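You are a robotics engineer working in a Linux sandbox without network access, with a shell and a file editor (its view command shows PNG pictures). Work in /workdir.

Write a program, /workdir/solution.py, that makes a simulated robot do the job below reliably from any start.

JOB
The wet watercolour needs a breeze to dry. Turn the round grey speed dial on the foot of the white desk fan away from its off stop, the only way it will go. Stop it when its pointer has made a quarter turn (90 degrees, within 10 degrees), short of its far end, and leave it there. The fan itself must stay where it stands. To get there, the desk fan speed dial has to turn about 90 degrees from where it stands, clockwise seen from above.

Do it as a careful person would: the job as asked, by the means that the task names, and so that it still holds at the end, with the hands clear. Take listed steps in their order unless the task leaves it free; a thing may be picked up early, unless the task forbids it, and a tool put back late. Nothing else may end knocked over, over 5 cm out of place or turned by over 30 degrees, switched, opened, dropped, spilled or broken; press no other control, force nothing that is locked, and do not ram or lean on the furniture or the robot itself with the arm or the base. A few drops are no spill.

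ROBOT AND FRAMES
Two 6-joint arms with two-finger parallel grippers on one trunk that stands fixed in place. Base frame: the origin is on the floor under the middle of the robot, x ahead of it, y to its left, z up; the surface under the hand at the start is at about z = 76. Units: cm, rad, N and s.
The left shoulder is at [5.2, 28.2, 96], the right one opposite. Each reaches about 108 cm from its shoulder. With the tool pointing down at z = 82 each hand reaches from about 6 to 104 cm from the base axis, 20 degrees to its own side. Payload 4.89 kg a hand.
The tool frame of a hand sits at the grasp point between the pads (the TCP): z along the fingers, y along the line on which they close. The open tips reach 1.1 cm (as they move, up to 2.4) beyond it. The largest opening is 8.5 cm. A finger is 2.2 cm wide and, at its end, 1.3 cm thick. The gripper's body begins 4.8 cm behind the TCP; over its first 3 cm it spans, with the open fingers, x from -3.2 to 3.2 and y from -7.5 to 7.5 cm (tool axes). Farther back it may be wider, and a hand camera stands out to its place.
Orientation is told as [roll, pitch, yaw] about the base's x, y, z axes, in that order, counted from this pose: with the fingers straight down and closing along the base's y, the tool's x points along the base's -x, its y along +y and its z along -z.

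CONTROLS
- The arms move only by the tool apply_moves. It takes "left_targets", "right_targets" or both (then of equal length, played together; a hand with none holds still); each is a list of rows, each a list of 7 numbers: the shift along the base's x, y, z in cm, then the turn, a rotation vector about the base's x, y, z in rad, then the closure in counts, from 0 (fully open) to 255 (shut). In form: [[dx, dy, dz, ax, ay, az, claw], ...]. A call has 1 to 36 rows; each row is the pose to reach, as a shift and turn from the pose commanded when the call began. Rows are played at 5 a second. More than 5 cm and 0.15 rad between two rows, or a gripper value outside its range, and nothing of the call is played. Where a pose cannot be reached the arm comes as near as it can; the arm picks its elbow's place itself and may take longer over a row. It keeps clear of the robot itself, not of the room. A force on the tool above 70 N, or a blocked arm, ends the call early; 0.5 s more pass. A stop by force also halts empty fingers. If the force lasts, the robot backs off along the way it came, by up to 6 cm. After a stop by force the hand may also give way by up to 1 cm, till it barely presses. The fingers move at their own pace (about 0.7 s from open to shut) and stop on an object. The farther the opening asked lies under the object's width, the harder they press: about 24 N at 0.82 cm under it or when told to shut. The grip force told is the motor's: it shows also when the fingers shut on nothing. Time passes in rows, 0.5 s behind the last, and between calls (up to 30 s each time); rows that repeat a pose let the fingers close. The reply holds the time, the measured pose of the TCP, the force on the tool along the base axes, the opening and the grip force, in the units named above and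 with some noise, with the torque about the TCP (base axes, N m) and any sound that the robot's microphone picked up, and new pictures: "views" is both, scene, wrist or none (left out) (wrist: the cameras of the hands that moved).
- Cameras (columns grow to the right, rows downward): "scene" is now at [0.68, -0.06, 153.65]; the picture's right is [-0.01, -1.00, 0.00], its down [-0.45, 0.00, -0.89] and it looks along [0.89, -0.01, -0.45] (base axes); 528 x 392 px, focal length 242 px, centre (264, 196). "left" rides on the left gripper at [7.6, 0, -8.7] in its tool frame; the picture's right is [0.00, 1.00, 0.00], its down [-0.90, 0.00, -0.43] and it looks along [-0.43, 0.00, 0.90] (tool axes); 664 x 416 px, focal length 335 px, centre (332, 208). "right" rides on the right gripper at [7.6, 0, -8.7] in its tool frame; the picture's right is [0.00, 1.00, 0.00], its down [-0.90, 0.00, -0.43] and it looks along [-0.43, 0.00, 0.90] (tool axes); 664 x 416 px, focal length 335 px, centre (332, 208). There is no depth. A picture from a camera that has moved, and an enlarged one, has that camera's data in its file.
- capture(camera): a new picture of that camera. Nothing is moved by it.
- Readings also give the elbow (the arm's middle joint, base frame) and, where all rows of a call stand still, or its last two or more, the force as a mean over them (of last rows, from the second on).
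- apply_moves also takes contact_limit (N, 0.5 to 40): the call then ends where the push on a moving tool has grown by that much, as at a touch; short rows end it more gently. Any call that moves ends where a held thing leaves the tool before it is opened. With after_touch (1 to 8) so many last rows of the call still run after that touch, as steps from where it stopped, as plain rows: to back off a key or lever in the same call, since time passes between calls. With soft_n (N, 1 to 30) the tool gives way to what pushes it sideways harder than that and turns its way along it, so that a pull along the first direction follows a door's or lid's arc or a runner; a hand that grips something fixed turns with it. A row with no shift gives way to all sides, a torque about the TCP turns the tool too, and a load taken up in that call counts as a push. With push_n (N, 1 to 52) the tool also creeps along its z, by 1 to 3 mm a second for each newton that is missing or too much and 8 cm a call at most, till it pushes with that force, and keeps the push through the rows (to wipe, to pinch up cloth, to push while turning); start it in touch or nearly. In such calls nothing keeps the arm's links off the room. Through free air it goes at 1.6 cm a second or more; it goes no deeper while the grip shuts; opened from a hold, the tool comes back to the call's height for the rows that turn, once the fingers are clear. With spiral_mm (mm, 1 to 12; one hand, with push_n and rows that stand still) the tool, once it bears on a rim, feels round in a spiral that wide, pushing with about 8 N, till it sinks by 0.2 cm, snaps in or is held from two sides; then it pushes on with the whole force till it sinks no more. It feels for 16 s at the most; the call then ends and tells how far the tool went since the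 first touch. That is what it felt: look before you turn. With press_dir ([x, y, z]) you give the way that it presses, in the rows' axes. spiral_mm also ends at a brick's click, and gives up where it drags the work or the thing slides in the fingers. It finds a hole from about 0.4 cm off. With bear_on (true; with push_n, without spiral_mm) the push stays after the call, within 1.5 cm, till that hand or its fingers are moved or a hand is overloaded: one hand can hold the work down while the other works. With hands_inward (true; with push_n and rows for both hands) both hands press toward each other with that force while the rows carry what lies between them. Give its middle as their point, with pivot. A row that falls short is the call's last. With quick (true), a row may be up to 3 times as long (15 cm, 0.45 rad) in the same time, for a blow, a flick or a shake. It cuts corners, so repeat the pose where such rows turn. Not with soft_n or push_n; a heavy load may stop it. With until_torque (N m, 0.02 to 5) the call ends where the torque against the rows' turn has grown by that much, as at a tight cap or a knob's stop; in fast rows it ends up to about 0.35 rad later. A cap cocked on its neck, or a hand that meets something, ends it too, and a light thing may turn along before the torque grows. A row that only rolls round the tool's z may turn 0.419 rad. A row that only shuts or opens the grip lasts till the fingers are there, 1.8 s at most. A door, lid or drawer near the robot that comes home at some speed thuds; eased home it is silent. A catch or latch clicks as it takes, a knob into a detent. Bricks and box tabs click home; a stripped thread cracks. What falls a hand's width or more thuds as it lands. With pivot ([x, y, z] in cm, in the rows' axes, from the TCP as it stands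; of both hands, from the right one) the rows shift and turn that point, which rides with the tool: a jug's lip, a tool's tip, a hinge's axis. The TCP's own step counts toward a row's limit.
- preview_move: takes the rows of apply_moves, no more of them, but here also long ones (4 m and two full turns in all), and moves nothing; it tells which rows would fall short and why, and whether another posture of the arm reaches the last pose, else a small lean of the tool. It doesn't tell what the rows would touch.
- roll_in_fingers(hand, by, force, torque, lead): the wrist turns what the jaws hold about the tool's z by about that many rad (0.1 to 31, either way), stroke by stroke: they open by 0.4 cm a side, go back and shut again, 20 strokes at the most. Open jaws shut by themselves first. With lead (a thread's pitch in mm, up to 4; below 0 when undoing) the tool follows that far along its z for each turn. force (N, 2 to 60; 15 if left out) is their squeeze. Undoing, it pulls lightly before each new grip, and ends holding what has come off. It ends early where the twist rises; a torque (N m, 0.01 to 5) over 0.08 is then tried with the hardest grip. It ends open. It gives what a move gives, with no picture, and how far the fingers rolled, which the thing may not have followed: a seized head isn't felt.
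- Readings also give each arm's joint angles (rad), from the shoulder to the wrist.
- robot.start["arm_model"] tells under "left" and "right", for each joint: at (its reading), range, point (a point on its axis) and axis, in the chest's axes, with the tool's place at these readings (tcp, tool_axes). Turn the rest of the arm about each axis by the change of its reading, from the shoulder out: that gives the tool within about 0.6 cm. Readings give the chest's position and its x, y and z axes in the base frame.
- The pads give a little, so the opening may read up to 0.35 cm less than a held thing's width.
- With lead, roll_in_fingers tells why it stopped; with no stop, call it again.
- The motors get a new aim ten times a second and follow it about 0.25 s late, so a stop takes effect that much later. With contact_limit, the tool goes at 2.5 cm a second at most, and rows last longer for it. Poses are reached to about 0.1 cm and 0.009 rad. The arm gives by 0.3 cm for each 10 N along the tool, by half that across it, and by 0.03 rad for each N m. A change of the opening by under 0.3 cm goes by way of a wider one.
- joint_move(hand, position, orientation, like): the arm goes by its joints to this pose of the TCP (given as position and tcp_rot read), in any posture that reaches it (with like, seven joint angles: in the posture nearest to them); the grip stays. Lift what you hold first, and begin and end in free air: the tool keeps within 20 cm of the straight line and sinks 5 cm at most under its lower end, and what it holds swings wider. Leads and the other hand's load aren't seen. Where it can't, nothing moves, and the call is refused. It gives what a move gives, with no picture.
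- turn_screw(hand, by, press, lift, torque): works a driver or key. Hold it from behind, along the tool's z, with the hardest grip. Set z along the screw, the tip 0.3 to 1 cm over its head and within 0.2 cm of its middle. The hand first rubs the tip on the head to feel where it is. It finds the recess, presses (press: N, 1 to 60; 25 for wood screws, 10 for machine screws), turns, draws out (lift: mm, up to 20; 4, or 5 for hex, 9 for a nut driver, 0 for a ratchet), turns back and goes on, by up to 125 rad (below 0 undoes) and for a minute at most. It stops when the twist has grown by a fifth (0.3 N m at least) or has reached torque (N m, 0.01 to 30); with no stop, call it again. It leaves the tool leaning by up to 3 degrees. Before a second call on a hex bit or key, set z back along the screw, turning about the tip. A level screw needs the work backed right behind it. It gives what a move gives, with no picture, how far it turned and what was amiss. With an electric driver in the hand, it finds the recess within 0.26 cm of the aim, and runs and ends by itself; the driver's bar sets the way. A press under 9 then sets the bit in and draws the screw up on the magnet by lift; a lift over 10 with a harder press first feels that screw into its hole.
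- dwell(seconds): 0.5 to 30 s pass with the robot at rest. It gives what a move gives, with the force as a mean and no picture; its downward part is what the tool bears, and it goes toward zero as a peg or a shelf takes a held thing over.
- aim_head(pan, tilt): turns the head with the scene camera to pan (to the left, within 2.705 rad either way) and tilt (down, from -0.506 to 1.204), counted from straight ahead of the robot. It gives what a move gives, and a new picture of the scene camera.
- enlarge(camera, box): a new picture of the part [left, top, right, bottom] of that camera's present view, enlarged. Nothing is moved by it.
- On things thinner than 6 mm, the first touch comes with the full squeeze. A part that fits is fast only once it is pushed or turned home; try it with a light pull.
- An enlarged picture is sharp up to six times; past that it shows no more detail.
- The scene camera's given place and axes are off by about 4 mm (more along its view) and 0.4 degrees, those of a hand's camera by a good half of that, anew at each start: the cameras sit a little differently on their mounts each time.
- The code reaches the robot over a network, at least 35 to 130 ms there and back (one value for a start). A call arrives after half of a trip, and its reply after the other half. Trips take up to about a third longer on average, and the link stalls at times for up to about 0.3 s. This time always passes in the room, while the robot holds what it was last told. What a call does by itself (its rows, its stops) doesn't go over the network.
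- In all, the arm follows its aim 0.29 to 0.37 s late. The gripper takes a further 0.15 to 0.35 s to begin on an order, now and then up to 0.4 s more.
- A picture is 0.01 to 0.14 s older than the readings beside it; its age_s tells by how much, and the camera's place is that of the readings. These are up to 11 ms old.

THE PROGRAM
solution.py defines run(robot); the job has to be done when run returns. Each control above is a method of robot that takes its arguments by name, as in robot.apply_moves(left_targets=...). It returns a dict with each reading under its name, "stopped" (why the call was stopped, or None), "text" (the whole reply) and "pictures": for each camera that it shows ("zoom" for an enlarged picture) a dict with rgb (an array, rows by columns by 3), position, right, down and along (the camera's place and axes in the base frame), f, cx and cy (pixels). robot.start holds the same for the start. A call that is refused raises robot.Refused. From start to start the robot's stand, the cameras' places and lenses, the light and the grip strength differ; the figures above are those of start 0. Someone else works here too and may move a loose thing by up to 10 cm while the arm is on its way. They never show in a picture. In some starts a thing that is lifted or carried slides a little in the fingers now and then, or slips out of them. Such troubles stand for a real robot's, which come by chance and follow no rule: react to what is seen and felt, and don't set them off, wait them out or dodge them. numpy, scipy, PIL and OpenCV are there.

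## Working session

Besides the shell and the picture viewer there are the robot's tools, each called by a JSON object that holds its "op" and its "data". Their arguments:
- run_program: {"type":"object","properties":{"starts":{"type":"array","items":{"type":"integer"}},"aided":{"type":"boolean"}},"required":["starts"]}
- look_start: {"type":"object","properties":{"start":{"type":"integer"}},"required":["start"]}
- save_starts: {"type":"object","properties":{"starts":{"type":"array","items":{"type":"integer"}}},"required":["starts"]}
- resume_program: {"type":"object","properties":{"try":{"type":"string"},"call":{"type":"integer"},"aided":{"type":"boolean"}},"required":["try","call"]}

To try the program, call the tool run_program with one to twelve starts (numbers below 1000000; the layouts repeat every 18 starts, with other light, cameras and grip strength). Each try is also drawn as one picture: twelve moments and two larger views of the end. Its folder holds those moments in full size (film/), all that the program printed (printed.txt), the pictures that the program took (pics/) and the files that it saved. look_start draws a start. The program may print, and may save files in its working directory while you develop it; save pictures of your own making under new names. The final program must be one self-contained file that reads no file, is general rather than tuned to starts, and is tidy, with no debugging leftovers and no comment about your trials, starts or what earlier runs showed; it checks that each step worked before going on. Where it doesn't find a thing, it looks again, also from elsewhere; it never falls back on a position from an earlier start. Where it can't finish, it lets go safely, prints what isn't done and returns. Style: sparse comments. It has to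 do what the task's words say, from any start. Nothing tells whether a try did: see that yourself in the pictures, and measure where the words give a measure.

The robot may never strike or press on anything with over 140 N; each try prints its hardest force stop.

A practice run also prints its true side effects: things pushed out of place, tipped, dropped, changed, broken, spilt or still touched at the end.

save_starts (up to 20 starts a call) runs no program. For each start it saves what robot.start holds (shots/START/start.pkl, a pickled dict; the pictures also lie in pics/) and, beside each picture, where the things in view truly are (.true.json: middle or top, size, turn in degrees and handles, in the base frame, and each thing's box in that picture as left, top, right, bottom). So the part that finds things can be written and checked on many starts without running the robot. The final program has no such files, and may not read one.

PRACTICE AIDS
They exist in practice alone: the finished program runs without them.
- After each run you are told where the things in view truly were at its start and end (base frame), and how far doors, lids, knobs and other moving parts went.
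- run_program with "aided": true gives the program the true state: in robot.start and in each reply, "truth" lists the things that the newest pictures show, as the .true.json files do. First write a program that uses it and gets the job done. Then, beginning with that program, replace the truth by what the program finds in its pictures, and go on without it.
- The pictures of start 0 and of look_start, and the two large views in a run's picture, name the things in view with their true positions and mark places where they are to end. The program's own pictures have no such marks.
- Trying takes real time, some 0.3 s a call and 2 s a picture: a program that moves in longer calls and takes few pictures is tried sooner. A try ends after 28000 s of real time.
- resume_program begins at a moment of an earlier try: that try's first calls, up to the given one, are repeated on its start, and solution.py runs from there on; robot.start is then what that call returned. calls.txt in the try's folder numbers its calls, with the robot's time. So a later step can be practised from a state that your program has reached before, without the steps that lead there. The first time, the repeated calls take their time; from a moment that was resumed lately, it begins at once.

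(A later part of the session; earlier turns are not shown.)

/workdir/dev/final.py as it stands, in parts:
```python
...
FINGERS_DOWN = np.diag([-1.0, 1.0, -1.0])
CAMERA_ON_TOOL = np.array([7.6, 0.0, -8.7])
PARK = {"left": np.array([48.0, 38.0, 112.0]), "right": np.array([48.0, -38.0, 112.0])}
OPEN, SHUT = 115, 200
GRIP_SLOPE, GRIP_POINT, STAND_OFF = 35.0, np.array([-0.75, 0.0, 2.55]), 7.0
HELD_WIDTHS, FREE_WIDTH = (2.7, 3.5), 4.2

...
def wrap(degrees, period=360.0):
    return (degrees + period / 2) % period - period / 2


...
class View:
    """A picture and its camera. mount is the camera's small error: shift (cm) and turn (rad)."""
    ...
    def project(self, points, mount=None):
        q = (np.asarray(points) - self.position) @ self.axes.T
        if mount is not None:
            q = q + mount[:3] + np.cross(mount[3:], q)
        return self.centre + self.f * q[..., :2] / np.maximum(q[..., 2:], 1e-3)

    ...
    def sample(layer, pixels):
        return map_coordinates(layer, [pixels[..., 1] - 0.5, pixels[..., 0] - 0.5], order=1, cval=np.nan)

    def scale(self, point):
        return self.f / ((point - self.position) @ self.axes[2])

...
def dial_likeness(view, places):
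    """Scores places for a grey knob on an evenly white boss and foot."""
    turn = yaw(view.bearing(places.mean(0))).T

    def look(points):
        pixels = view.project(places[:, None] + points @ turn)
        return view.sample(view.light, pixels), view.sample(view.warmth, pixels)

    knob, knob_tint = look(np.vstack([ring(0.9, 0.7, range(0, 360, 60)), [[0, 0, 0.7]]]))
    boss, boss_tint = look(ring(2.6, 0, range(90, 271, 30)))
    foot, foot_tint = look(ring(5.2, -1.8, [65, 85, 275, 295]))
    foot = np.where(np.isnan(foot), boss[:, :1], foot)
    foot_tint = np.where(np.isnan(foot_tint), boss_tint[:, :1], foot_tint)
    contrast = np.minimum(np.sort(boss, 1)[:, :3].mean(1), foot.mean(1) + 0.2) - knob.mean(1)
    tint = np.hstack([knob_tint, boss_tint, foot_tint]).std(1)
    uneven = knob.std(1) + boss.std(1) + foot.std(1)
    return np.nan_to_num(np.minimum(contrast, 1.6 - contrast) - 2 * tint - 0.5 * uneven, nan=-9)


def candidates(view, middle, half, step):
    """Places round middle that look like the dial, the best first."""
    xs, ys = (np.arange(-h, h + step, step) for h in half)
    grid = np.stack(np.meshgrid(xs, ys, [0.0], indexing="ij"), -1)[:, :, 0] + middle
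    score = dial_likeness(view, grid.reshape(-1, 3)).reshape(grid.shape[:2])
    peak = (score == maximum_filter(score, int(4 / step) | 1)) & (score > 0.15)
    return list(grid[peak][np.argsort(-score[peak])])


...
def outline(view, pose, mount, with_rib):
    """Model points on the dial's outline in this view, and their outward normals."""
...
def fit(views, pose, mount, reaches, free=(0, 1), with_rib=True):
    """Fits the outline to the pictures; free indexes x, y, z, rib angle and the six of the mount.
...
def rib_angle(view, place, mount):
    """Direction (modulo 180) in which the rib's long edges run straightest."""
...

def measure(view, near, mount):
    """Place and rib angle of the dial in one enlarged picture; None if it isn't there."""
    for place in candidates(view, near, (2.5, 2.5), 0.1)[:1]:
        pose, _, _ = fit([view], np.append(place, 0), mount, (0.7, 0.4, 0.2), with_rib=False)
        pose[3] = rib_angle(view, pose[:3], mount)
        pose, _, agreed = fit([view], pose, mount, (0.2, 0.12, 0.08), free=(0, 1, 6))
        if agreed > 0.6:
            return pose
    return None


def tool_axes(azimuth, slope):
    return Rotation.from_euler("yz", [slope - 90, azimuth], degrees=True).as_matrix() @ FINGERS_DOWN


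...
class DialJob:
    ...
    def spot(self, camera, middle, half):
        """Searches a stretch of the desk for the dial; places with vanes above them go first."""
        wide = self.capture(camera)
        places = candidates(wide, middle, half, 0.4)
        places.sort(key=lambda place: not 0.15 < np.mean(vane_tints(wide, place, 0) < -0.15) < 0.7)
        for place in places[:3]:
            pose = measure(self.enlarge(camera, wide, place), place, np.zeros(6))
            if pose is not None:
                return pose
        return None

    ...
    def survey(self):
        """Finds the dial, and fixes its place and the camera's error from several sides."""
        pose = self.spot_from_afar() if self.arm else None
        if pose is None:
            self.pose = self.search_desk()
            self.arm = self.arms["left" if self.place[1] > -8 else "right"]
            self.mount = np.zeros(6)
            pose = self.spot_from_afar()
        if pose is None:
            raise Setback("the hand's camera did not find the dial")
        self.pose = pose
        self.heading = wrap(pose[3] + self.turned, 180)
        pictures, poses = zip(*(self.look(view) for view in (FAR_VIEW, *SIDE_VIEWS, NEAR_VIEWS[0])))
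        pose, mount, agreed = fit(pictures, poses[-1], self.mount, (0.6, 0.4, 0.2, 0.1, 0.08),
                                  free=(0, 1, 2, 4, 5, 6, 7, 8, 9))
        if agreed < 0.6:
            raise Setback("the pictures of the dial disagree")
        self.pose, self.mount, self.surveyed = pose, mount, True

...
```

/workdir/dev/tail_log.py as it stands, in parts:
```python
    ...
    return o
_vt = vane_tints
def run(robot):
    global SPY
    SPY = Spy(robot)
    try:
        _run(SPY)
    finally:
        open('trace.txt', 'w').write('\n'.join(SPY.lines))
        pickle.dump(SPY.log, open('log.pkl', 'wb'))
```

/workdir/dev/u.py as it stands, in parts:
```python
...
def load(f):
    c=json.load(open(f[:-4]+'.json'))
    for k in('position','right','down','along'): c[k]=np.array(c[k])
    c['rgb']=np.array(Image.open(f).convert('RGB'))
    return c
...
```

View /workdir/runs/012_start100/film.png

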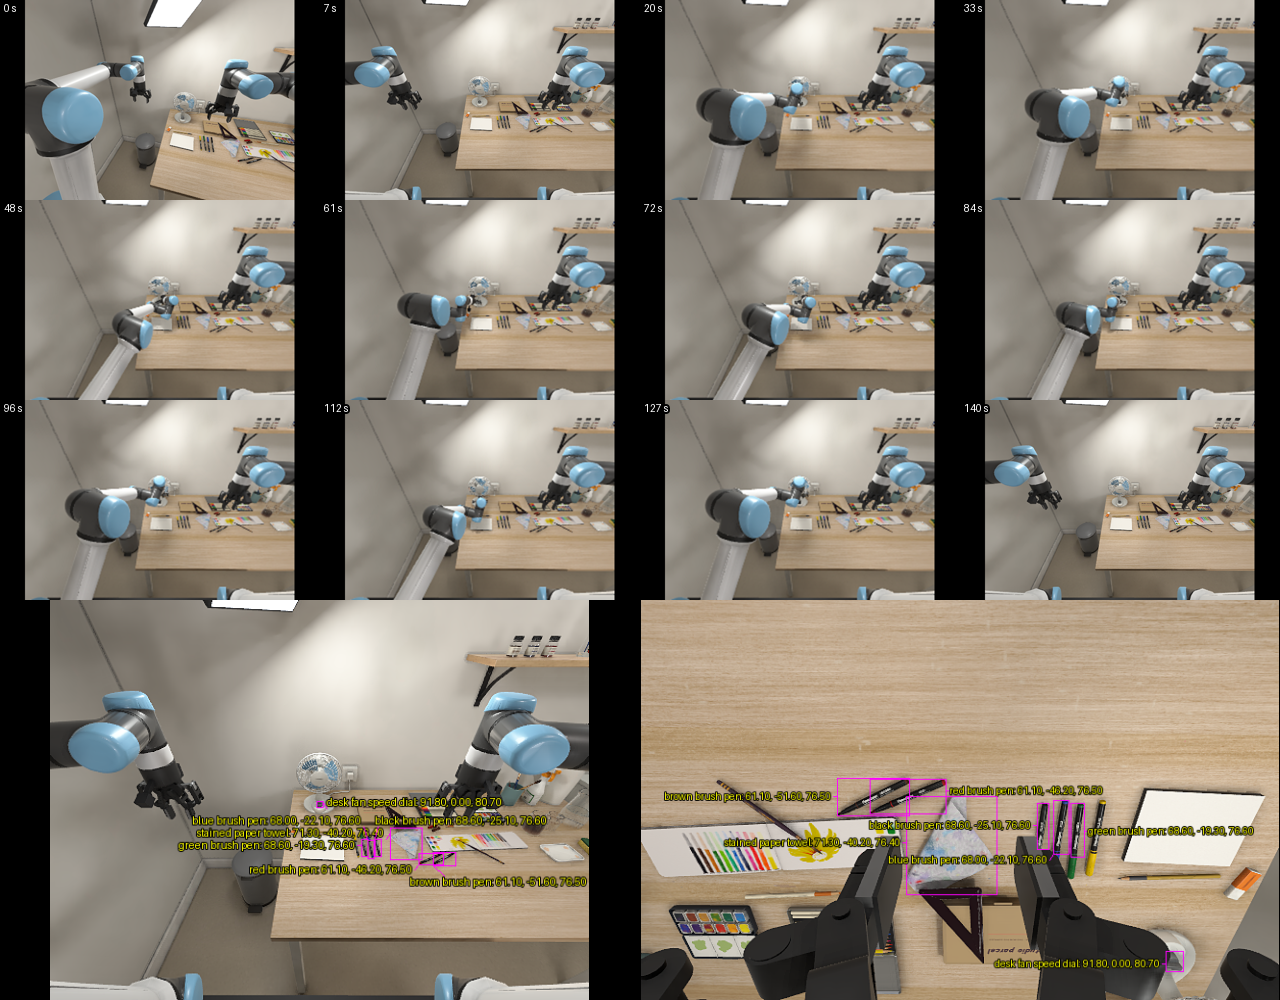

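```bash
cd /workdir; python - <<'E'
s=open('dev/final.py').read()
s=s.replace('''        self.heading = wrap(pose[3] + self.turned, 180)
''','''        if self.heading is None:
            self.heading = pose[3]
''')
s=s.replace("OPEN, SHUT = 115, 200","OPEN, SHUT = 115, 180")
s=s.replace("HELD_WIDTHS, FREE_WIDTH = (2.7, 3.5), 4.2","HELD_WIDTHS, FREE_WIDTH = (2.8, 3.5), 4.2")
open('dev/final.py','w').write(s)
s=open('dev/tail_log.py').read()
s=s.replace("_vt = vane_tints\n",'''_vt = vane_tints
PREV = [None]
def vane_tints(view, place, heading):
    t = _vt(view, place, heading)
    if heading != 0:
        if PREV[0] is not None and PREV[0][1] == heading: SPY.lines.append('   vanes changed %.3f' % np.mean(np.abs(t - PREV[0][0]) > 0.3))
        PREV[0] = (t, heading)
    return t
''')
open('dev/tail_log.py','w').write(s)
E
cat dev/final.py dev/tail_log.py > solution.py
cat > dev/sum.py <<'E'
import sys,glob,re,pickle,numpy as np
for d in sorted(glob.glob('/workdir/runs/%s_start*'%sys.argv[1])):
    T=open(d+'/trace.txt').read().split('\n')
    ag=[float(l.split('agreed')[1]) for l in T if 'agreed' in l]
    print(d[14:],'agreed',ag[0],min(ag[1:]),[l.strip()[4:] for l in T if 'n=4 [' in l])
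    print('    vanes',[l.split()[-1] for l in T if 'vanes' in l],'last',[l for l in T if 'fit' in l][-1][10:42])
    for a,l in zip(T,T[1:]):
        if 'until_torque' in l: print('    ',re.search(r'F=.*g=\S+',a).group(0),'->',re.search(r'F=.*',l).group(0))
E
```

```text
(no output)
```

{"op": "run_program", "data": {"starts": [101,102,103,104]}}

```text
start 101: the program ran to its end; ended at 135 s after 90 calls; force stops 0; side effects: none; picture: runs/013_start101/film.png
truly, at the start (base frame, cm): desk fan speed dial middle [91.8, 5.0, 80.7], turned to 0.0 degrees (shut 0.0, open 120.0); blue brush pen middle [68.0, -17.1, 76.6], turned -94.0 degrees; green brush pen middle [68.6, -14.3, 76.6], turned -91.0 degrees; yellow brush pen middle [68.0, -11.1, 76.6], turned -92.0 degrees; black brush pen middle [68.6, -20.1, 76.6], turned -94.0 degrees; blue pen cap middle [73.1, -17.2, 76.7], turned -94.0 degrees; yellow pen cap middle [73.1, -11.1, 76.7], turned -92.0 degrees; green pen cap middle [73.7, -14.2, 76.7], turned -91.0 degrees; black pen cap middle [73.7, -20.3, 76.7], turned -94.0 degrees; watercolour block middle [66.5, 3.5, 76.5], turned -93.0 degrees; red brush pen middle [61.1, -41.3, 76.5], turned -156.0 degrees; eraser middle [77.5, 16.0, 76.6], turned -20.0 degrees; stained paper towel middle [71.3, -35.2, 76.4]; graphite pencil middle [76.2, 3.0, 76.4], turned -178.0 degrees; desk fan vanes middle [93.3, 5.0, 97.2], turned to 0.0 degrees (shut 0.0, open 180.0); brown brush pen middle [61.1, -46.6, 76.5], turned -153.0 degrees
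truly, at the end (base frame, cm): desk fan speed dial middle [91.8, 4.9, 80.7], turned to 96.0 degrees (shut 0.0, open 120.0); red brush pen middle [61.1, -41.3, 76.5], turned -156.0 degrees; brown brush pen middle [61.1, -46.6, 76.5], turned -153.0 degrees; stained paper towel middle [71.3, -35.2, 76.4]; black brush pen middle [68.6, -20.1, 76.6], turned -94.0 degrees; sketchbook middle [69.5, -53.2, 76.4], turned -87.0 degrees
truly, parts that move: desk fan speed dial turns from 0 (shut) to 120 (open) degrees: 0 at the start, 0 to 96 on the way, 96 at the end; desk fan vanes turns from 0 (shut) to 180 (open) degrees: 0 at the start, 0 to 158867 on the way, 158867 at the end; supply box lid turns from 0 (shut) to 125 (open) degrees: -0 at the start, -0 to -0 on the way, -0 at the end
The pointer stands at -0.3 degrees.
The pointer stands at 60.7 degrees.
The pointer stands at 91.3 degrees.
The pointer stands at 97.0 degrees.
Done: the dial has made its quarter turn and the fan runs.

start 102: the program ran to its end; ended at 138 s after 87 calls; force stops 0; side effects: none; picture: runs/013_start102/film.png
truly, at the start (base frame, cm): desk fan speed dial middle [91.8, 0.0, 80.7], turned to 0.0 degrees (shut 0.0, open 120.0); eraser middle [77.5, 11.0, 76.6], turned -20.0 degrees; desk fan vanes middle [93.3, 0.0, 97.2], turned to 0.0 degrees (shut 0.0, open 180.0); watercolour block middle [66.5, -1.5, 76.5], turned -93.0 degrees; graphite pencil middle [76.2, -2.0, 76.4], turned -178.0 degrees; blue brush pen middle [68.0, -22.1, 76.6], turned -94.0 degrees; green brush pen middle [68.6, -19.3, 76.6], turned -91.0 degrees; yellow brush pen middle [68.0, -16.1, 76.6], turned -92.0 degrees; black brush pen middle [68.6, -25.1, 76.6], turned -94.0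 degrees; desk fan middle [98.4, 0.0, 91.9], turned -90.0 degrees; blue pen cap middle [73.1, -22.2, 76.7], turned -94.0 degrees
truly, at the end (base frame, cm): desk fan speed dial middle [91.8, -0.1, 80.7], turned to 96.6 degrees (shut 0.0, open 120.0); red brush pen middle [61.1, -46.3, 76.5], turned -156.0 degrees; brown brush pen middle [61.1, -51.6, 76.5], turned -153.0 degrees; black brush pen middle [68.6, -25.1, 76.6], turned -94.0 degrees; stained paper towel middle [71.3, -40.2, 76.4]; blue brush pen middle [68.0, -22.1, 76.6], turned -94.0 degrees; green brush pen middle [68.6, -19.3, 76.6], turned -91.0 degrees
truly, parts that move: desk fan speed dial turns from 0 (shut) to 120 (open) degrees: 0 at the start, 0 to 96.6 on the way, 96.6 at the end; desk fan vanes turns from 0 (shut) to 180 (open) degrees: 0 at the start, 0 to 166662 on the way, 166662 at the end; supply box lid turns from 0 (shut) to 125 (open) degrees: -0 at the start, -0 to -0 on the way, -0 at the end
The pointer stands at 0.1 degrees.
The pointer stands at 60.1 degrees.
The pointer stands at 92.1 degrees.
The pointer stands at 97.3 degrees.
Done: the dial has made its quarter turn and the fan runs.

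start 103: the program ran to its end; ended at 134 s after 89 calls; force stops 0; side effects: none; picture: runs/013_start103/film.png
truly, at the start (base frame, cm): desk fan speed dial middle [91.8, 5.0, 80.7], turned to 0.0 degrees (shut 0.0, open 120.0); blue brush pen middle [68.0, -17.1, 76.6], turned -94.0 degrees; green brush pen middle [68.6, -14.3, 76.6], turned -91.0 degrees; yellow brush pen middle [68.0, -11.1, 76.6], turned -92.0 degrees; black brush pen middle [68.6, -20.1, 76.6], turned -94.0 degrees; blue pen cap middle [73.1, -17.2, 76.7], turned -94.0 degrees; yellow pen cap middle [73.1, -11.1, 76.7], turned -92.0 degrees; green pen cap middle [73.7, -14.2, 76.7], turned -91.0 degrees; black pen cap middle [73.7, -20.3, 76.7], turned -94.0 degrees; watercolour block middle [66.5, 3.5, 76.5], turned -93.0 degrees; red brush pen middle [61.1, -41.3, 76.5], turned -156.0 degrees; stained paper towel middle [71.3, -35.2, 76.4]; graphite pencil middle [76.2, 3.0, 76.4], turned -178.0 degrees; brown brush pen middle [61.1, -46.6, 76.5], turned -153.0 degrees; eraser middle [77.5, 16.0, 76.6], turned -20.0 degrees; set square middle [86.2, -34.3, 78.5], turned -87.0 degrees
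truly, at the end (base frame, cm): desk fan speed dial middle [91.7, 4.9, 80.7], turned to 97.3 degrees (shut 0.0, open 120.0); red brush pen middle [61.1, -41.3, 76.5], turned -156.0 degrees; brown brush pen middle [61.1, -46.6, 76.5], turned -153.0 degrees; stained paper towel middle [71.3, -35.2, 76.4]; sketchbook middle [69.5, -53.2, 76.4], turned -87.0 degrees; black brush pen middle [68.6, -20.1, 76.6], turned -94.0 degrees
truly, parts that move: desk fan speed dial turns from 0 (shut) to 120 (open) degrees: 0 at the start, 0 to 97.3 on the way, 97.3 at the end; desk fan vanes turns from 0 (shut) to 180 (open) degrees: 0 at the start, 0 to 158743 on the way, 158743 at the end; supply box lid turns from 0 (shut) to 125 (open) degrees: -0 at the start, -0 to -0 on the way, -0 at the end
The pointer stands at -0.4 degrees.
The pointer stands at 59.9 degrees.
The pointer stands at 90.6 degrees.
The pointer stands at 97.4 degrees.
Done: the dial has made its quarter turn and the fan runs.

start 104: the program ran to its end; ended at 216 s after 191 calls; force stops 0; side effects: none; picture: runs/013_start104/film.png
truly, at the start (base frame, cm): desk fan speed dial middle [91.8, 0.0, 80.7], turned to 0.0 degrees (shut 0.0, open 120.0); blue brush pen middle [68.0, -22.1, 76.6], turned -94.0 degrees; eraser middle [77.5, 11.0, 76.6], turned -20.0 degrees; black brush pen middle [68.6, -25.1, 76.6], turned -94.0 degrees; green brush pen middle [68.6, -19.3, 76.6], turned -91.0 degrees; yellow brush pen middle [68.0, -16.1, 76.6], turned -92.0 degrees; desk fan vanes middle [93.3, 0.0, 97.2], turned to 0.0 degrees (shut 0.0, open 180.0); blue pen cap middle [73.1, -22.2, 76.7], turned -94.0 degrees; black pen cap middle [73.7, -25.3, 76.7], turned -94.0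 degrees; red brush pen middle [61.1, -46.3, 76.5], turned -156.0 degrees; green pen cap middle [73.7, -19.2, 76.7], turned -91.0 degrees; yellow pen cap middle [73.1, -16.1, 76.7], turned -92.0 degrees; watercolour block middle [66.5, -1.5, 76.5], turned -93.0 degrees; stained paper towel middle [71.3, -40.2, 76.4]; graphite pencil middle [76.2, -2.0, 76.4], turned -178.0 degrees; brown brush pen middle [61.1, -51.6, 76.5], turned -153.0 degrees
truly, at the end (base frame, cm): desk fan speed dial middle [91.8, 0.0, 80.7], turned to 0.0 degrees (shut 0.0, open 120.0); red brush pen middle [61.1, -46.3, 76.5], turned -156.0 degrees; brown brush pen middle [61.1, -51.6, 76.5], turned -153.0 degrees; black brush pen middle [68.6, -25.1, 76.6], turned -94.0 degrees; stained paper towel middle [71.3, -40.2, 76.4]; blue brush pen middle [68.0, -22.1, 76.6], turned -94.0 degrees; green brush pen middle [68.6, -19.3, 76.6], turned -91.0 degrees
truly, parts that move: desk fan speed dial turns from 0 (shut) to 120 (open) degrees: 0 at the start, 0 to 0 on the way, 0 at the end; desk fan vanes turns from 0 (shut) to 180 (open) degrees: 0 at the start, 0 to 0 on the way, 0 at the end; supply box lid turns from 0 (shut) to 125 (open) degrees: -0 at the start, -0 to -0 on the way, -0 at the end
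The pointer stands at 0.3 degrees.
Looking again: the dial is not before the fingers.
Looking again: the dial is not where it was seen.
Looking again: the dial is not where it was seen.
Looking again: the dial is not where it was seen.
Looking again: the dial is not where it was seen.
Looking again: the dial is not where it was seen.
Looking again: the dial is not where it was seen.
Looking again: the dial is not where it was seen.
Looking again: the dial is not where it was seen.
Looking again: the dial is not where it was seen.
Looking again: the dial is not where it was seen.
Looking again: the dial is not where it was seen.
Not done: no attempts are left. The dial has turned about 0 of 90 degrees.
```

```bash
cd /workdir; python dev/sum.py 013; head -36 runs/013_start104/trace.txt | cut -c1-150; python - <<'E'
import pickle,numpy as np
from PIL import Image
L=pickle.load(open('runs/013_start104/log.pkl','rb'))
P=[p['rgb'] for n,k,r in L if n in('enlarge',) for p in r['pictures'].values()]
P=[np.pad(p,((0,416-p.shape[0]),(0,664-p.shape[1]),(0,0))) for p in P[2:11]]
Image.fromarray(np.vstack([np.hstack(P[i*3:i*3+3]) for i in range(3)])).save('dev/a.png')
E
```

```text
013_start101 agreed 0.71 0.51 ['n=4 [91.92  5.02 79.49  0.2 ] [ 0.17 -0.07 -0.39] agreed 0.91']
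    vanes ['0.000', '0.000', '0.014', '0.037'] last  [91.82  4.95 79.49 84.1 ] [ 0.1
     F=[-0.1, -0.1, 0.1] T=[-0.02, 0.02, 0.0] w=3.1 g=23.9 -> F=[0.8, -2.5, 0.1] T=[0.29, -0.26, -0.03] w=3.1 g=23.0 None []
     F=[-1.4, 0.2, 0.5] T=[0.02, 0.19, 0.02] w=3.11 g=24.2 -> F=[-2.9, 0.5, 0.4] T=[0.31, -0.04, 0.01] w=3.11 g=23.9 None []
     F=[0.0, -0.5, 0.0] T=[-0.01, -0.02, 0.04] w=3.08 g=23.9 -> F=[-0.6, -0.1, 0.1] T=[0.01, -0.02, 0.0] w=3.08 g=24.1 None []
013_start102 agreed 0.91 0.51 ['n=4 [91.77 -0.05 79.75 -0.2 ] [0.04 0.12 0.08] agreed 0.93']
    vanes ['0.000', '0.000', '0.125', '0.074'] last  [91.69 -0.15 79.75 83.6 ] [0.04
     F=[-0.1, 0.1, 0.1] T=[-0.04, -0.07, -0.02] w=3.1 g=23.8 -> F=[1.5, 0.9, 0.8] T=[0.02, -0.05, 0.02] w=3.06 g=24.2 None []
     F=[0.0, 3.5, -0.1] T=[0.04, 0.08, 0.01] w=3.18 g=27.2 -> F=[-2.1, 2.5, -0.1] T=[0.24, -0.03, 0.0] w=3.18 g=27.9 None []
     F=[-0.7, 0.1, -0.1] T=[0.09, -0.09, 0.01] w=3.07 g=27.4 -> F=[-1.4, -0.5, -0.9] T=[-0.05, -0.13, -0.01] w=3.07 g=28.1 None []
013_start103 agreed 0.85 0.62 ['n=4 [91.75  4.98 79.74  0.  ] [ 0.02  0.08 -0.  ] agreed 0.92']
    vanes ['0.000', '0.000', '0.079', '0.139'] last  [91.76  4.84 79.74 83.  ] [ 0.0
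     F=[0.5, 3.1, 0.7] T=[-0.04, -0.16, 0.0] w=3.05 g=34.3 -> F=[-1.1, 1.3, 1.0] T=[0.35, -0.11, -0.04] w=3.05 g=33.9 None ['heard: click']
     F=[0.3, -0.9, 0.6] T=[-0.03, -0.15, -0.02] w=3.16 g=38.3 -> F=[0.6, -3.1, -1.5] T=[0.05, -0.13, 0.02] w=3.16 g=38.7 None []
     F=[-0.2, 3.7, -0.2] T=[-0.05, -0.07, 0.02] w=3.08 g=39.0 -> F=[-3.2, 5.2, -0.6] T=[-0.01, 0.18, 0.01] w=3.08 g=39.2 None []
013_start104 agreed 0.91 0.12 ['n=4 [91.69 -0.01 79.8  -0.1 ] [-0.39 -0.05 -0.3 ] agreed 0.96']
    vanes [] last  [89.7   0.42 79.8   0.3 ] [-0.3
2.3 left n=8 {} p=[48.05, 38.01, 111.99] F=[-0.4, 0.0, 0.2] T=[0.0, -0.02, -0.02] w=4.66 g=0.0 None []
4.1 right n=6 {} p=[47.98, -37.94, 112.03] F=[-0.2, -0.6, -0.5] T=[0.01, -0.01, -0.04] w=4.71 g=0.1 None []
   fit n=1 [92.88  0.27 79.6   1.2 ] [ 0.    0.   -0.11] agreed 0.91
10.9 left n=15 {} p=[74.43, 0.33, 99.83] F=[-0.6, 0.3, -0.3] T=[-0.01, -0.01, 0.0] w=4.66 g=0.1 None []
   fit n=1 [91.84 -0.5  79.6  -0.3 ] [ 0.   0.  -0.4] agreed 0.97
14.0 left n=2 {'contact_limit': 5} p=[73.31, -0.38, 99.97] F=[0.1, 1.0, 0.6] T=[0.04, 0.01, -0.01] w=4.66 g=0.1 None []
   fit n=1 [91.83 -0.51 79.6  -0.2 ] [ 0.    0.   -0.44] agreed 0.97
19.5 left n=10 {'contact_limit': 5} p=[78.03, 1.4, 94.38] F=[0.7, -0.1, -0.4] T=[0.0, 0.0, -0.02] w=4.66 g=0.0 None []
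   fit n=1 [91.23 -0.14 79.6  -0.6 ] [ 0.    0.   -0.09] agreed 0.96
25.6 left n=19 {'contact_limit': 5} p=[77.81, -2.25, 94.2] F=[0.3, 0.0, 1.0] T=[0.0, -0.01, -0.02] w=4.66 g=0.1 None []
   fit n=1 [92.57 -0.05 79.6   0.2 ] [ 0.    0.   -0.96] agreed 0.96
29.8 left n=10 {'contact_limit': 5} p=[81.14, -0.46, 94.86] F=[-0.7, 0.0, -0.4] T=[0.01, 0.01, -0.01] w=4.66 g=0.1 None []
   fit n=1 [91.9  -0.49 79.6  -0.1 ] [ 0.    0.   -0.51] agreed 0.97
   fit n=4 [91.69 -0.01 79.8  -0.1 ] [-0.39 -0.05 -0.3 ] agreed 0.96
32.9 left n=2 {'contact_limit': 5} p=[80.9, 0.05, 95.04] F=[-0.1, -0.1, 0.1] T=[0.0, -0.01, -0.01] w=4.66 g=0.1 None []
   fit n=1 [91.67 -0.01 79.8  -0.2 ] [-0.39 -0.05 -0.24] agreed 0.97
39.5 left n=7 {'contact_limit': 5} p=[85.89, -2.99, 86.42] F=[0.3, -0.4, 0.5] T=[-0.01, -0.01, 0.0] w=4.66 g=0.1 None []
   fit n=2 [91.69 -0.02 79.8  -0.2 ] [-0.39 -0.05 -0.3 ] agreed 0.38
42.2 left n=3 {} p=[80.85, -5.74, 90.36] F=[0.1, -0.1, -1.2] T=[0.0, -0.01, 0.02] w=4.66 g=0.0 None []
48.5 left n=7 {'contact_limit': 8} p=[73.1, 0.0, 100.07] F=[0.7, -0.1, -0.2] T=[0.0, 0.0, 0.0] w=4.66 g=0.3 None []
49.5 left n=2 {} p=[73.32, -0.05, 100.18] F=[1.0, 0.3, -0.6] T=[0.01, 0.0, -0.02] w=4.66 g=0.1 None []
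   fit n=1 [91.62 -0.5  79.8  -0.3 ] [ 0.    0.   -0.18] agreed 0.97
52.2 left n=2 {'contact_limit': 5} p=[73.22, -0.48, 100.07] F=[0.0, -0.3, -0.3] T=[0.03, -0.02, 0.05] w=4.66 g=0.0 None []
   fit n=1 [91.73 -0.   79.8  -0.1 ] [-0.39 -0.05 -0.26] agreed 0.97
57.6 left n=10 {'contact_limit': 5} p=[77.67, 1.32, 94.56] F=[-0.3, -0.3, -0.2] T=[-0.01, 0.0, -0.02] w=4.66 g=0.0 None []
   fit n=1 [89.72  0.45 79.8   0.  ] [-0.39 -0.05  0.02] agreed 0.13
60.8 left n=4 {} p=[73.16, 1.13, 99.91] F=[-0.3, 0.0, 0.6] T=[0.0, 0.01, 0.02] w=4.66 g=0.2 None []
63.5 left n=10 {'contact_limit': 8} p=[73.28, -0.52, 100.17] F=[0.2, 0.4, 0.1] T=[0.02, 0.01, 0.01] w=4.66 g=0.1 None []
64.5 left n=2 {} p=[73.15, -0.5, 100.16] F=[-0.4, 0.1, 0.4] T=[0.0, 0.0, 0.01] w=4.66 g=0.0 None []
   fit n=1 [91.6  -0.51 79.8   0.  ] [ 0.    0.   -0.16] agreed 0.97
67.2 left n=2 {'contact_limit': 5} p=[73.15, -0.49, 100.15] F=[-0.2, 0.3, -0.2] T=[0.01, -0.01, 0.05] w=4.66 g=0.2 None []
   fit n=1 [91.7  -0.01 79.8  -0.2 ] [-0.39 -0.05 -0.25] agreed 0.97
72.6 left n=10 {'contact_limit': 5} p=[77.65, 1.3, 94.42] F=[-0.3, 0.8, -0.4] T=[0.0, -0.01, -0.01] w=4.66 g=0.0 None []
   fit n=1 [90.04  0.85 79.8   0.5 ] [-0.39 -0.05 -0.14] agreed 0.21
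75.6 left n=3 {} p=[73.28, 1.07, 99.87] F=[-0.4, -0.8, -0.2] T=[-0.02, 0.01, 0.0] w=4.66 g=0.1 None []
78.3 left n=10 {'contact_limit': 8} p=[73.25, -0.55, 100.1] F=[0.0, 0.4, 0.1] T=[-0.02, 0.01, -0.01] w=4.66 g=0.0 None []
```

View /workdir/dev/a.png

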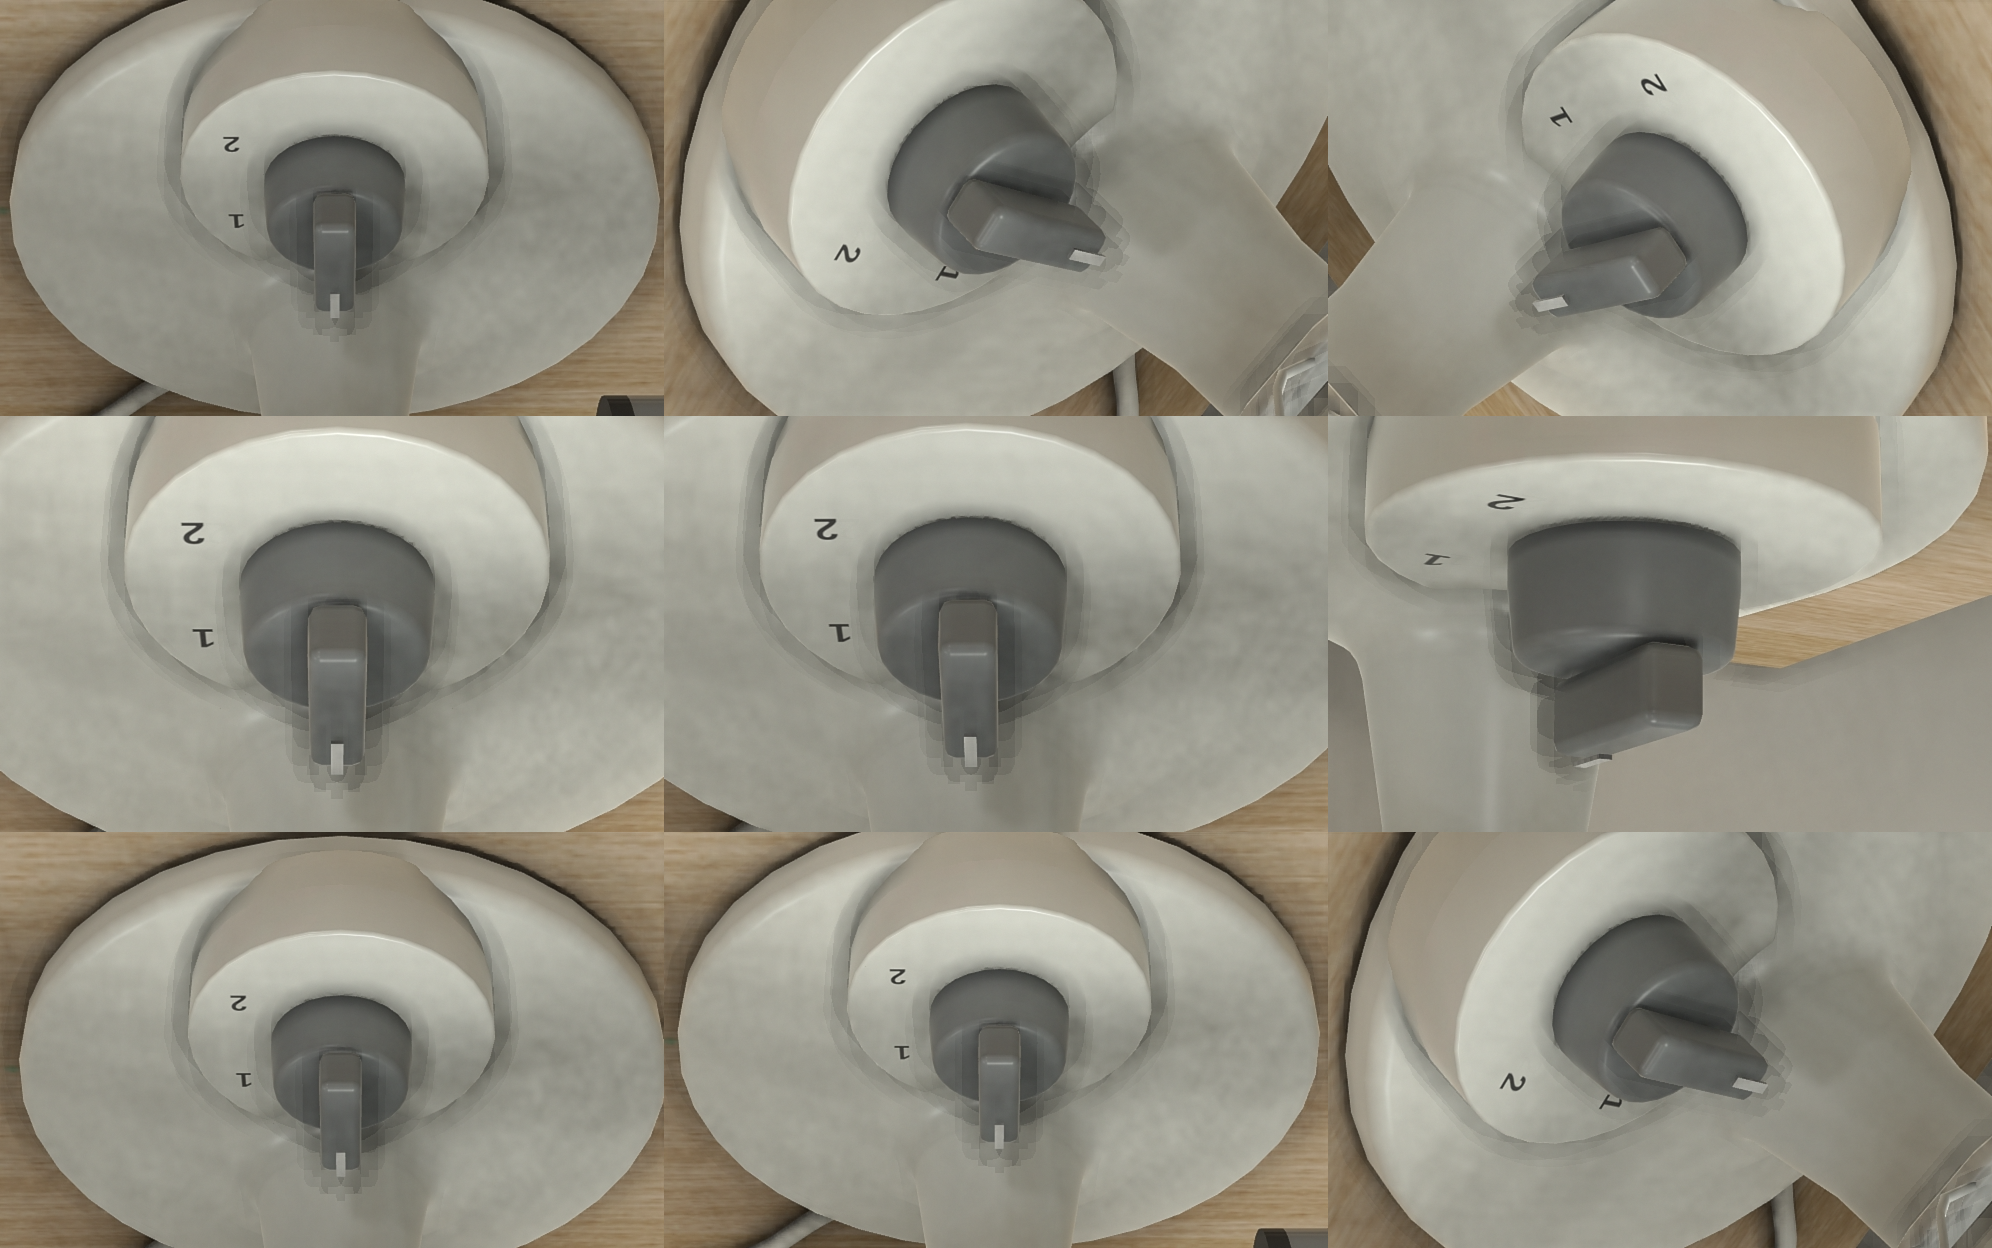

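```bash
cd /workdir; python - <<'E'
s=open('dev/final.py').read()
s=s.replace('''    foot = np.where(np.isnan(foot), boss[:, :1], foot)
    foot_tint = np.where(np.isnan(foot_tint), boss_tint[:, :1], foot_tint)
''','')
a=s.index('def candidates(');b=s.index('def vane_tints')
s=s[:a]+'''def level_grid(middle, half, step):
    xs, ys = (np.arange(-h, h + step, step) for h in half)
    return middle + np.stack(np.meshgrid(xs, ys, [0.0], indexing="ij"), -1)[:, :, 0]


def candidates(view, middle, half):
    """Places round middle that look like the dial, the best first."""
    grid = level_grid(middle, half, 0.4)
    score = dial_likeness(view, grid.reshape(-1, 3)).reshape(grid.shape[:2])
    peak = (score == maximum_filter(score, 11)) & (score > 0.15)
    return list(grid[peak][np.argsort(-score[peak])])


'''+s[b:]
a=s.index('def measure(');b=s.index('def tool_axes')
s=s[:a]+'''def best_match(view, near, mount):
    """The place close by where the outline of the dial's body has the most contrast."""
    model, normals = outline(view, np.append(near, 0), mount, with_rib=False)
    places = level_grid(near, (3, 3), 0.1).reshape(-1, 3)
    pixels = view.project(places[:, None] + model, mount)
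    across = normals * 0.15 * view.scale(near)
    contrast = view.sample(view.light, pixels + across) - view.sample(view.light, pixels - across)
    return places[np.clip(np.nan_to_num(contrast), -0.2, 0.5).mean(1).argmax()]


def measure(view, near, mount):
    """Place and rib angle of the dial in one enlarged picture; None if it isn't there."""
    pose, _, _ = fit([view], np.append(best_match(view, near, mount), 0), mount, (0.3, 0.2), with_rib=False)
    pose[3] = rib_angle(view, pose[:3], mount)
    pose, _, agreed = fit([view], pose, mount, (0.2, 0.12, 0.08), free=(0, 1, 6))
    return pose if agreed > 0.6 else None


'''+s[b:]
s=s.replace("candidates(wide, middle, half, 0.4)","candidates(wide, middle, half)")
open('dev/final.py','w').write(s)
E
cat > dev/data.py <<'E'
import sys,pickle,glob,re;sys.path.insert(0,'/workdir/dev')
from final import *
import final as F
def views(d):
    """list of (kind, View, tcp) for enlargements in a run folder"""
    L=pickle.load(open(d+'/log.pkl','rb'));out=[];last=None;strokes=0
    for n,k,r in L:
        if 'left_position' in r: last=r
        if 'until_torque' in k: strokes+=1
        if n=='enlarge':
            p=r['pictures']['zoom'];c=k['camera']
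            if c=='scene': out.append(('scene',View(p,p['position']),strokes));continue
            M=Rotation.from_euler('xyz',last[c+'_tcp_rot']).as_matrix()@FINGERS_DOWN
            z=last[c+'_position'][2]
            kind='pre' if z<88 else 'far' if z>98 else 'side' if abs(M[2,1])>.2 else 'near'
            out.append((kind,View(p,np.array(last[c+'_position'])+M@CAMERA_ON_TOOL),strokes))
    return out
def truth(v):
    P=np.array([[86.8,0,79.6],[91.8,0,79.6],[91.8,5,79.6]])
    return P[np.argmin(np.linalg.norm(v.project(P+[0,0,.8])-v.size/2,axis=1))]
E
cat > dev/t10.py <<'E'
from data import *
from multiprocessing import Pool
np.set_printoptions(precision=2,suppress=True,linewidth=220)
Z=np.zeros(6)
def meas(v,near,mount=Z):
    b=best_match(v,near,mount)
    pose,_,_=fit([v],np.append(b,0),mount,(0.3,0.2),with_rib=False)
    pose[3]=rib_angle(v,pose[:3],mount)
    pose,_,ag=fit([v],pose,mount,(0.2,.12,.08),free=(0,1,6))
    return b,pose,ag
def one(f):
    rng=np.random.default_rng(1);out=[]
    if f.endswith('pkl'):
        log=pickle.load(open(f,'rb'));d=np.array(log[1]['truth']['pivot'])
        V=[(l['tag'],View(l['zoom'],l['zoom']['position'])) for l in log if l['tag'] not in('pre','in','out')]
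    else:
        V=[v[:2] for v in views(f)[:14] if v[0]!='pre'];d=truth(V[3][1])
    for tag,v in V:
        b,pose,ag=meas(v,d+np.append(rng.uniform(-1.8,1.8,2),0))
        out.append((tag,np.r_[b[:2]-pose[:2],pose[:2]-d[:2],ag]))
        if rng.random()<.3:
            a=rng.uniform(0,7);b,pose,ag=meas(v,d+rng.uniform(5,9)*np.array([np.cos(a),np.sin(a),0]))
            out.append(('false '+tag[:4],np.r_[b[:2]-pose[:2],pose[:2]-d[:2],ag]))
    return out
E={}
with Pool(2) as p:
    for o in p.map(one,sorted(glob.glob('runs/00[789]_start*/log.pkl')+glob.glob('runs/01[23]_start*'))):
        for t,x in o: E.setdefault(t,[]).append(x)
for t,x in sorted(E.items()):
    y=np.array(x);print(t,len(x),'min',y.min(0),'max',y.max(0))
E
python dev/t10.py
cat > dev/t11.py <<'E'
from data import *
np.set_printoptions(precision=2,suppress=True,linewidth=220)
Z=np.zeros(6);ALL=(0,1,2,4,5,6,7,8,9)
for f in sorted(glob.glob('runs/01[23]_start*')):
    V=views(f);d=truth(V[3][1]);vs=[v[1] for v in V]
    pose=measure(vs[5],d,Z)
    p4,m4,a4=fit(vs[2:6],pose,Z,(.6,.4,.2,.1,.08),ALL)
    p5,m5,a5=fit(vs[2:6]+[vs[7]],p4,m4,(.3,.15,.08),ALL)
    print(f,'4:',p4[:3]-d,m4[:3],m4[3:]*57,'%.2f'%a4,' 5:',p5[:3]-d,m5[:3],m5[3:]*57,'%.2f'%a5)
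    for i,v in enumerate(V):
        if v[0]=='pre':
            o=[]
            for p,m in((p4,m4),(p5,m5)):
                q=measure(vs[i-1],p[:3],m)
                for fr in((0,1),(0,1,2)):
                    r,_,a=fit([vs[i-1],vs[i]],q,m,(.3,.15,.08),fr);o.append('%s %.2f'%(r[:3]-d,a))
            print('     ',' | '.join(o))
E
python dev/t11.py
```

```text
false far 6 min [-0.06 -0.13  2.22  0.09  0.03] max [0.63 0.05 8.91 5.32 0.18]
false near 29 min [ -0.46  -0.12 -11.63  -5.25   0.  ] max [ 0.    0.18 -2.05  1.83  0.26]
false scen 17 min [-0.71 -0.47  1.44 -0.54  0.11] max [1.41 0.65 9.56 5.66 0.26]
false side 5 min [-0.27 -0.29 -5.11 -1.21  0.11] max [-0.2   0.04 -4.42 -0.68  0.16]
far 32 min [-0.25 -0.05 -0.57 -0.51  0.91] max [-0.1   0.06  0.64  0.24  0.98]
n0 6 min [-0.42 -0.01 -0.66 -0.31  0.96] max [-0.07  0.07  0.66  0.2   0.97]
n1 6 min [-0.26  0.05 -0.42 -0.36  0.93] max [-0.15  0.14  0.78  0.3   0.97]
n2 6 min [-0.27 -0.18 -0.2  -0.44  0.89] max [-0.13 -0.06  0.39  0.38  0.92]
near 22 min [-0.36 -0.03 -0.53 -0.49  0.89] max [-0.07  0.05  0.45  0.21  0.98]
near+ 12 min [-0.4  -0.24 -0.57 -0.38  0.88] max [-0.02 -0.02  0.73  0.43  0.92]
near- 12 min [-0.47 -0.01 -0.58 -0.33  0.96] max [0.05 0.23 0.7  0.19 0.98]
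near0 24 min [-0.46 -0.08 -0.69 -0.34  0.89] max [0.01 0.07 0.72 0.21 0.97]
scene 17 min [-0.2  -0.05 -1.   -0.61  0.71] max [-0.06  0.04  1.11  1.4   0.91]
side 12 min [-0.28 -0.21 -0.57 -0.27  0.88] max [-0.14  0.11  0.77  0.38  0.97]
runs/012_start100 4: [0.04 0.02 0.06] [ 0.16 -0.09 -0.11] [-0.01 -0.3   0.02] 0.95  5: [0.03 0.02 0.07] [ 0.15 -0.08 -0.12] [ 0.01 -0.29  0.03] 0.90
      [0.04 0.01 0.06] 0.84 | [0.01 0.   0.09] 0.94 | [0.03 0.01 0.07] 0.87 | [0.01 0.01 0.09] 0.93
      [ 0.05 -0.03  0.06] 0.85 | [-0.01 -0.04  0.11] 0.83 | [ 0.03 -0.03  0.07] 0.89 | [-0.01 -0.03  0.11] 0.83
      [ 0.01 -0.02  0.06] 0.91 | [ 0.02 -0.02  0.06] 0.91 | [ 0.   -0.02  0.07] 0.91 | [ 0.03 -0.02  0.05] 0.91
runs/013_start101 4: [ 0.12  0.02 -0.11] [ 0.17 -0.07 -0.39] [ 0.26  0.05 -0.18] 0.91  5: [ 0.08  0.03 -0.05] [ 0.19 -0.06 -0.39] [ 0.31  0.02 -0.24] 0.79
      [ 0.13  0.04 -0.11] 0.73 | [ 0.07  0.03 -0.05] 0.87 | [ 0.1   0.03 -0.05] 0.81 | [ 0.09  0.03 -0.04] 0.87
      [ 0.08 -0.   -0.11] 0.87 | [ 0.01 -0.01 -0.05] 0.87 | [ 0.04 -0.01 -0.05] 0.86 | [ 0.04 -0.01 -0.05] 0.87
      [ 0.08 -0.05 -0.11] 0.51 | [-0.02 -0.05 -0.03] 0.89 | [ 0.04 -0.05 -0.05] 0.89 | [ 0.01 -0.05 -0.03] 0.89
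runs/013_start102 4: [-0.03 -0.05  0.15] [0.04 0.12 0.08] [ 0.01 -0.19  0.02] 0.93  5: [ 0.01 -0.05  0.1 ] [0.02 0.14 0.03] [ 0.02 -0.16  0.06] 0.89
      [-0.02 -0.07  0.15] 0.82 | [ 0.01 -0.06  0.12] 0.89 | [ 0.01 -0.06  0.1 ] 0.89 | [ 0.   -0.06  0.1 ] 0.89
      [-0.03 -0.12  0.15] 0.69 | [ 0.06 -0.11  0.07] 0.88 | [ 0.   -0.12  0.1 ] 0.82 | [ 0.06 -0.11  0.05] 0.89
      [-0.11 -0.16  0.15] 0.51 | [ 0.03 -0.15  0.04] 0.70 | [-0.07 -0.16  0.1 ] 0.73 | [ 0.02 -0.15  0.03] 0.81
runs/013_start103 4: [-0.05 -0.02  0.14] [ 0.02  0.08 -0.  ] [0.11 0.03 0.04] 0.92  5: [ 0.01 -0.02  0.06] [-0.03  0.18 -0.11] [0.23 0.12 0.17] 0.89
      [-0.   -0.05  0.14] 0.90 | [ 0.02 -0.04  0.12] 0.90 | [ 0.03 -0.03  0.06] 0.88 | [ 0.01 -0.04  0.09] 0.88
      [-0.1  -0.12  0.14] 0.90 | [-0.07 -0.12  0.11] 0.93 | [-0.05 -0.11  0.06] 0.92 | [-0.06 -0.11  0.07] 0.90
      [-0.08 -0.15  0.14] 0.62 | [ 0.01 -0.14  0.07] 0.83 | [-0.03 -0.13  0.06] 0.70 | [ 0.06 -0.13 -0.  ] 0.91
runs/013_start104 4: [-0.11 -0.01  0.2 ] [-0.39 -0.05 -0.3 ] [ 0.04 -0.17 -0.1 ] 0.96  5: [-0.03 -0.01  0.1 ] [-0.41 -0.02 -0.39] [ 0.   -0.13 -0.04] 0.72
      [-0.11 -0.02  0.2 ] 0.38 | [-0.02 -0.02  0.11] 0.81 | [-0.04 -0.02  0.1 ] 0.76 | [-0.03 -0.01  0.09] 0.88
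```

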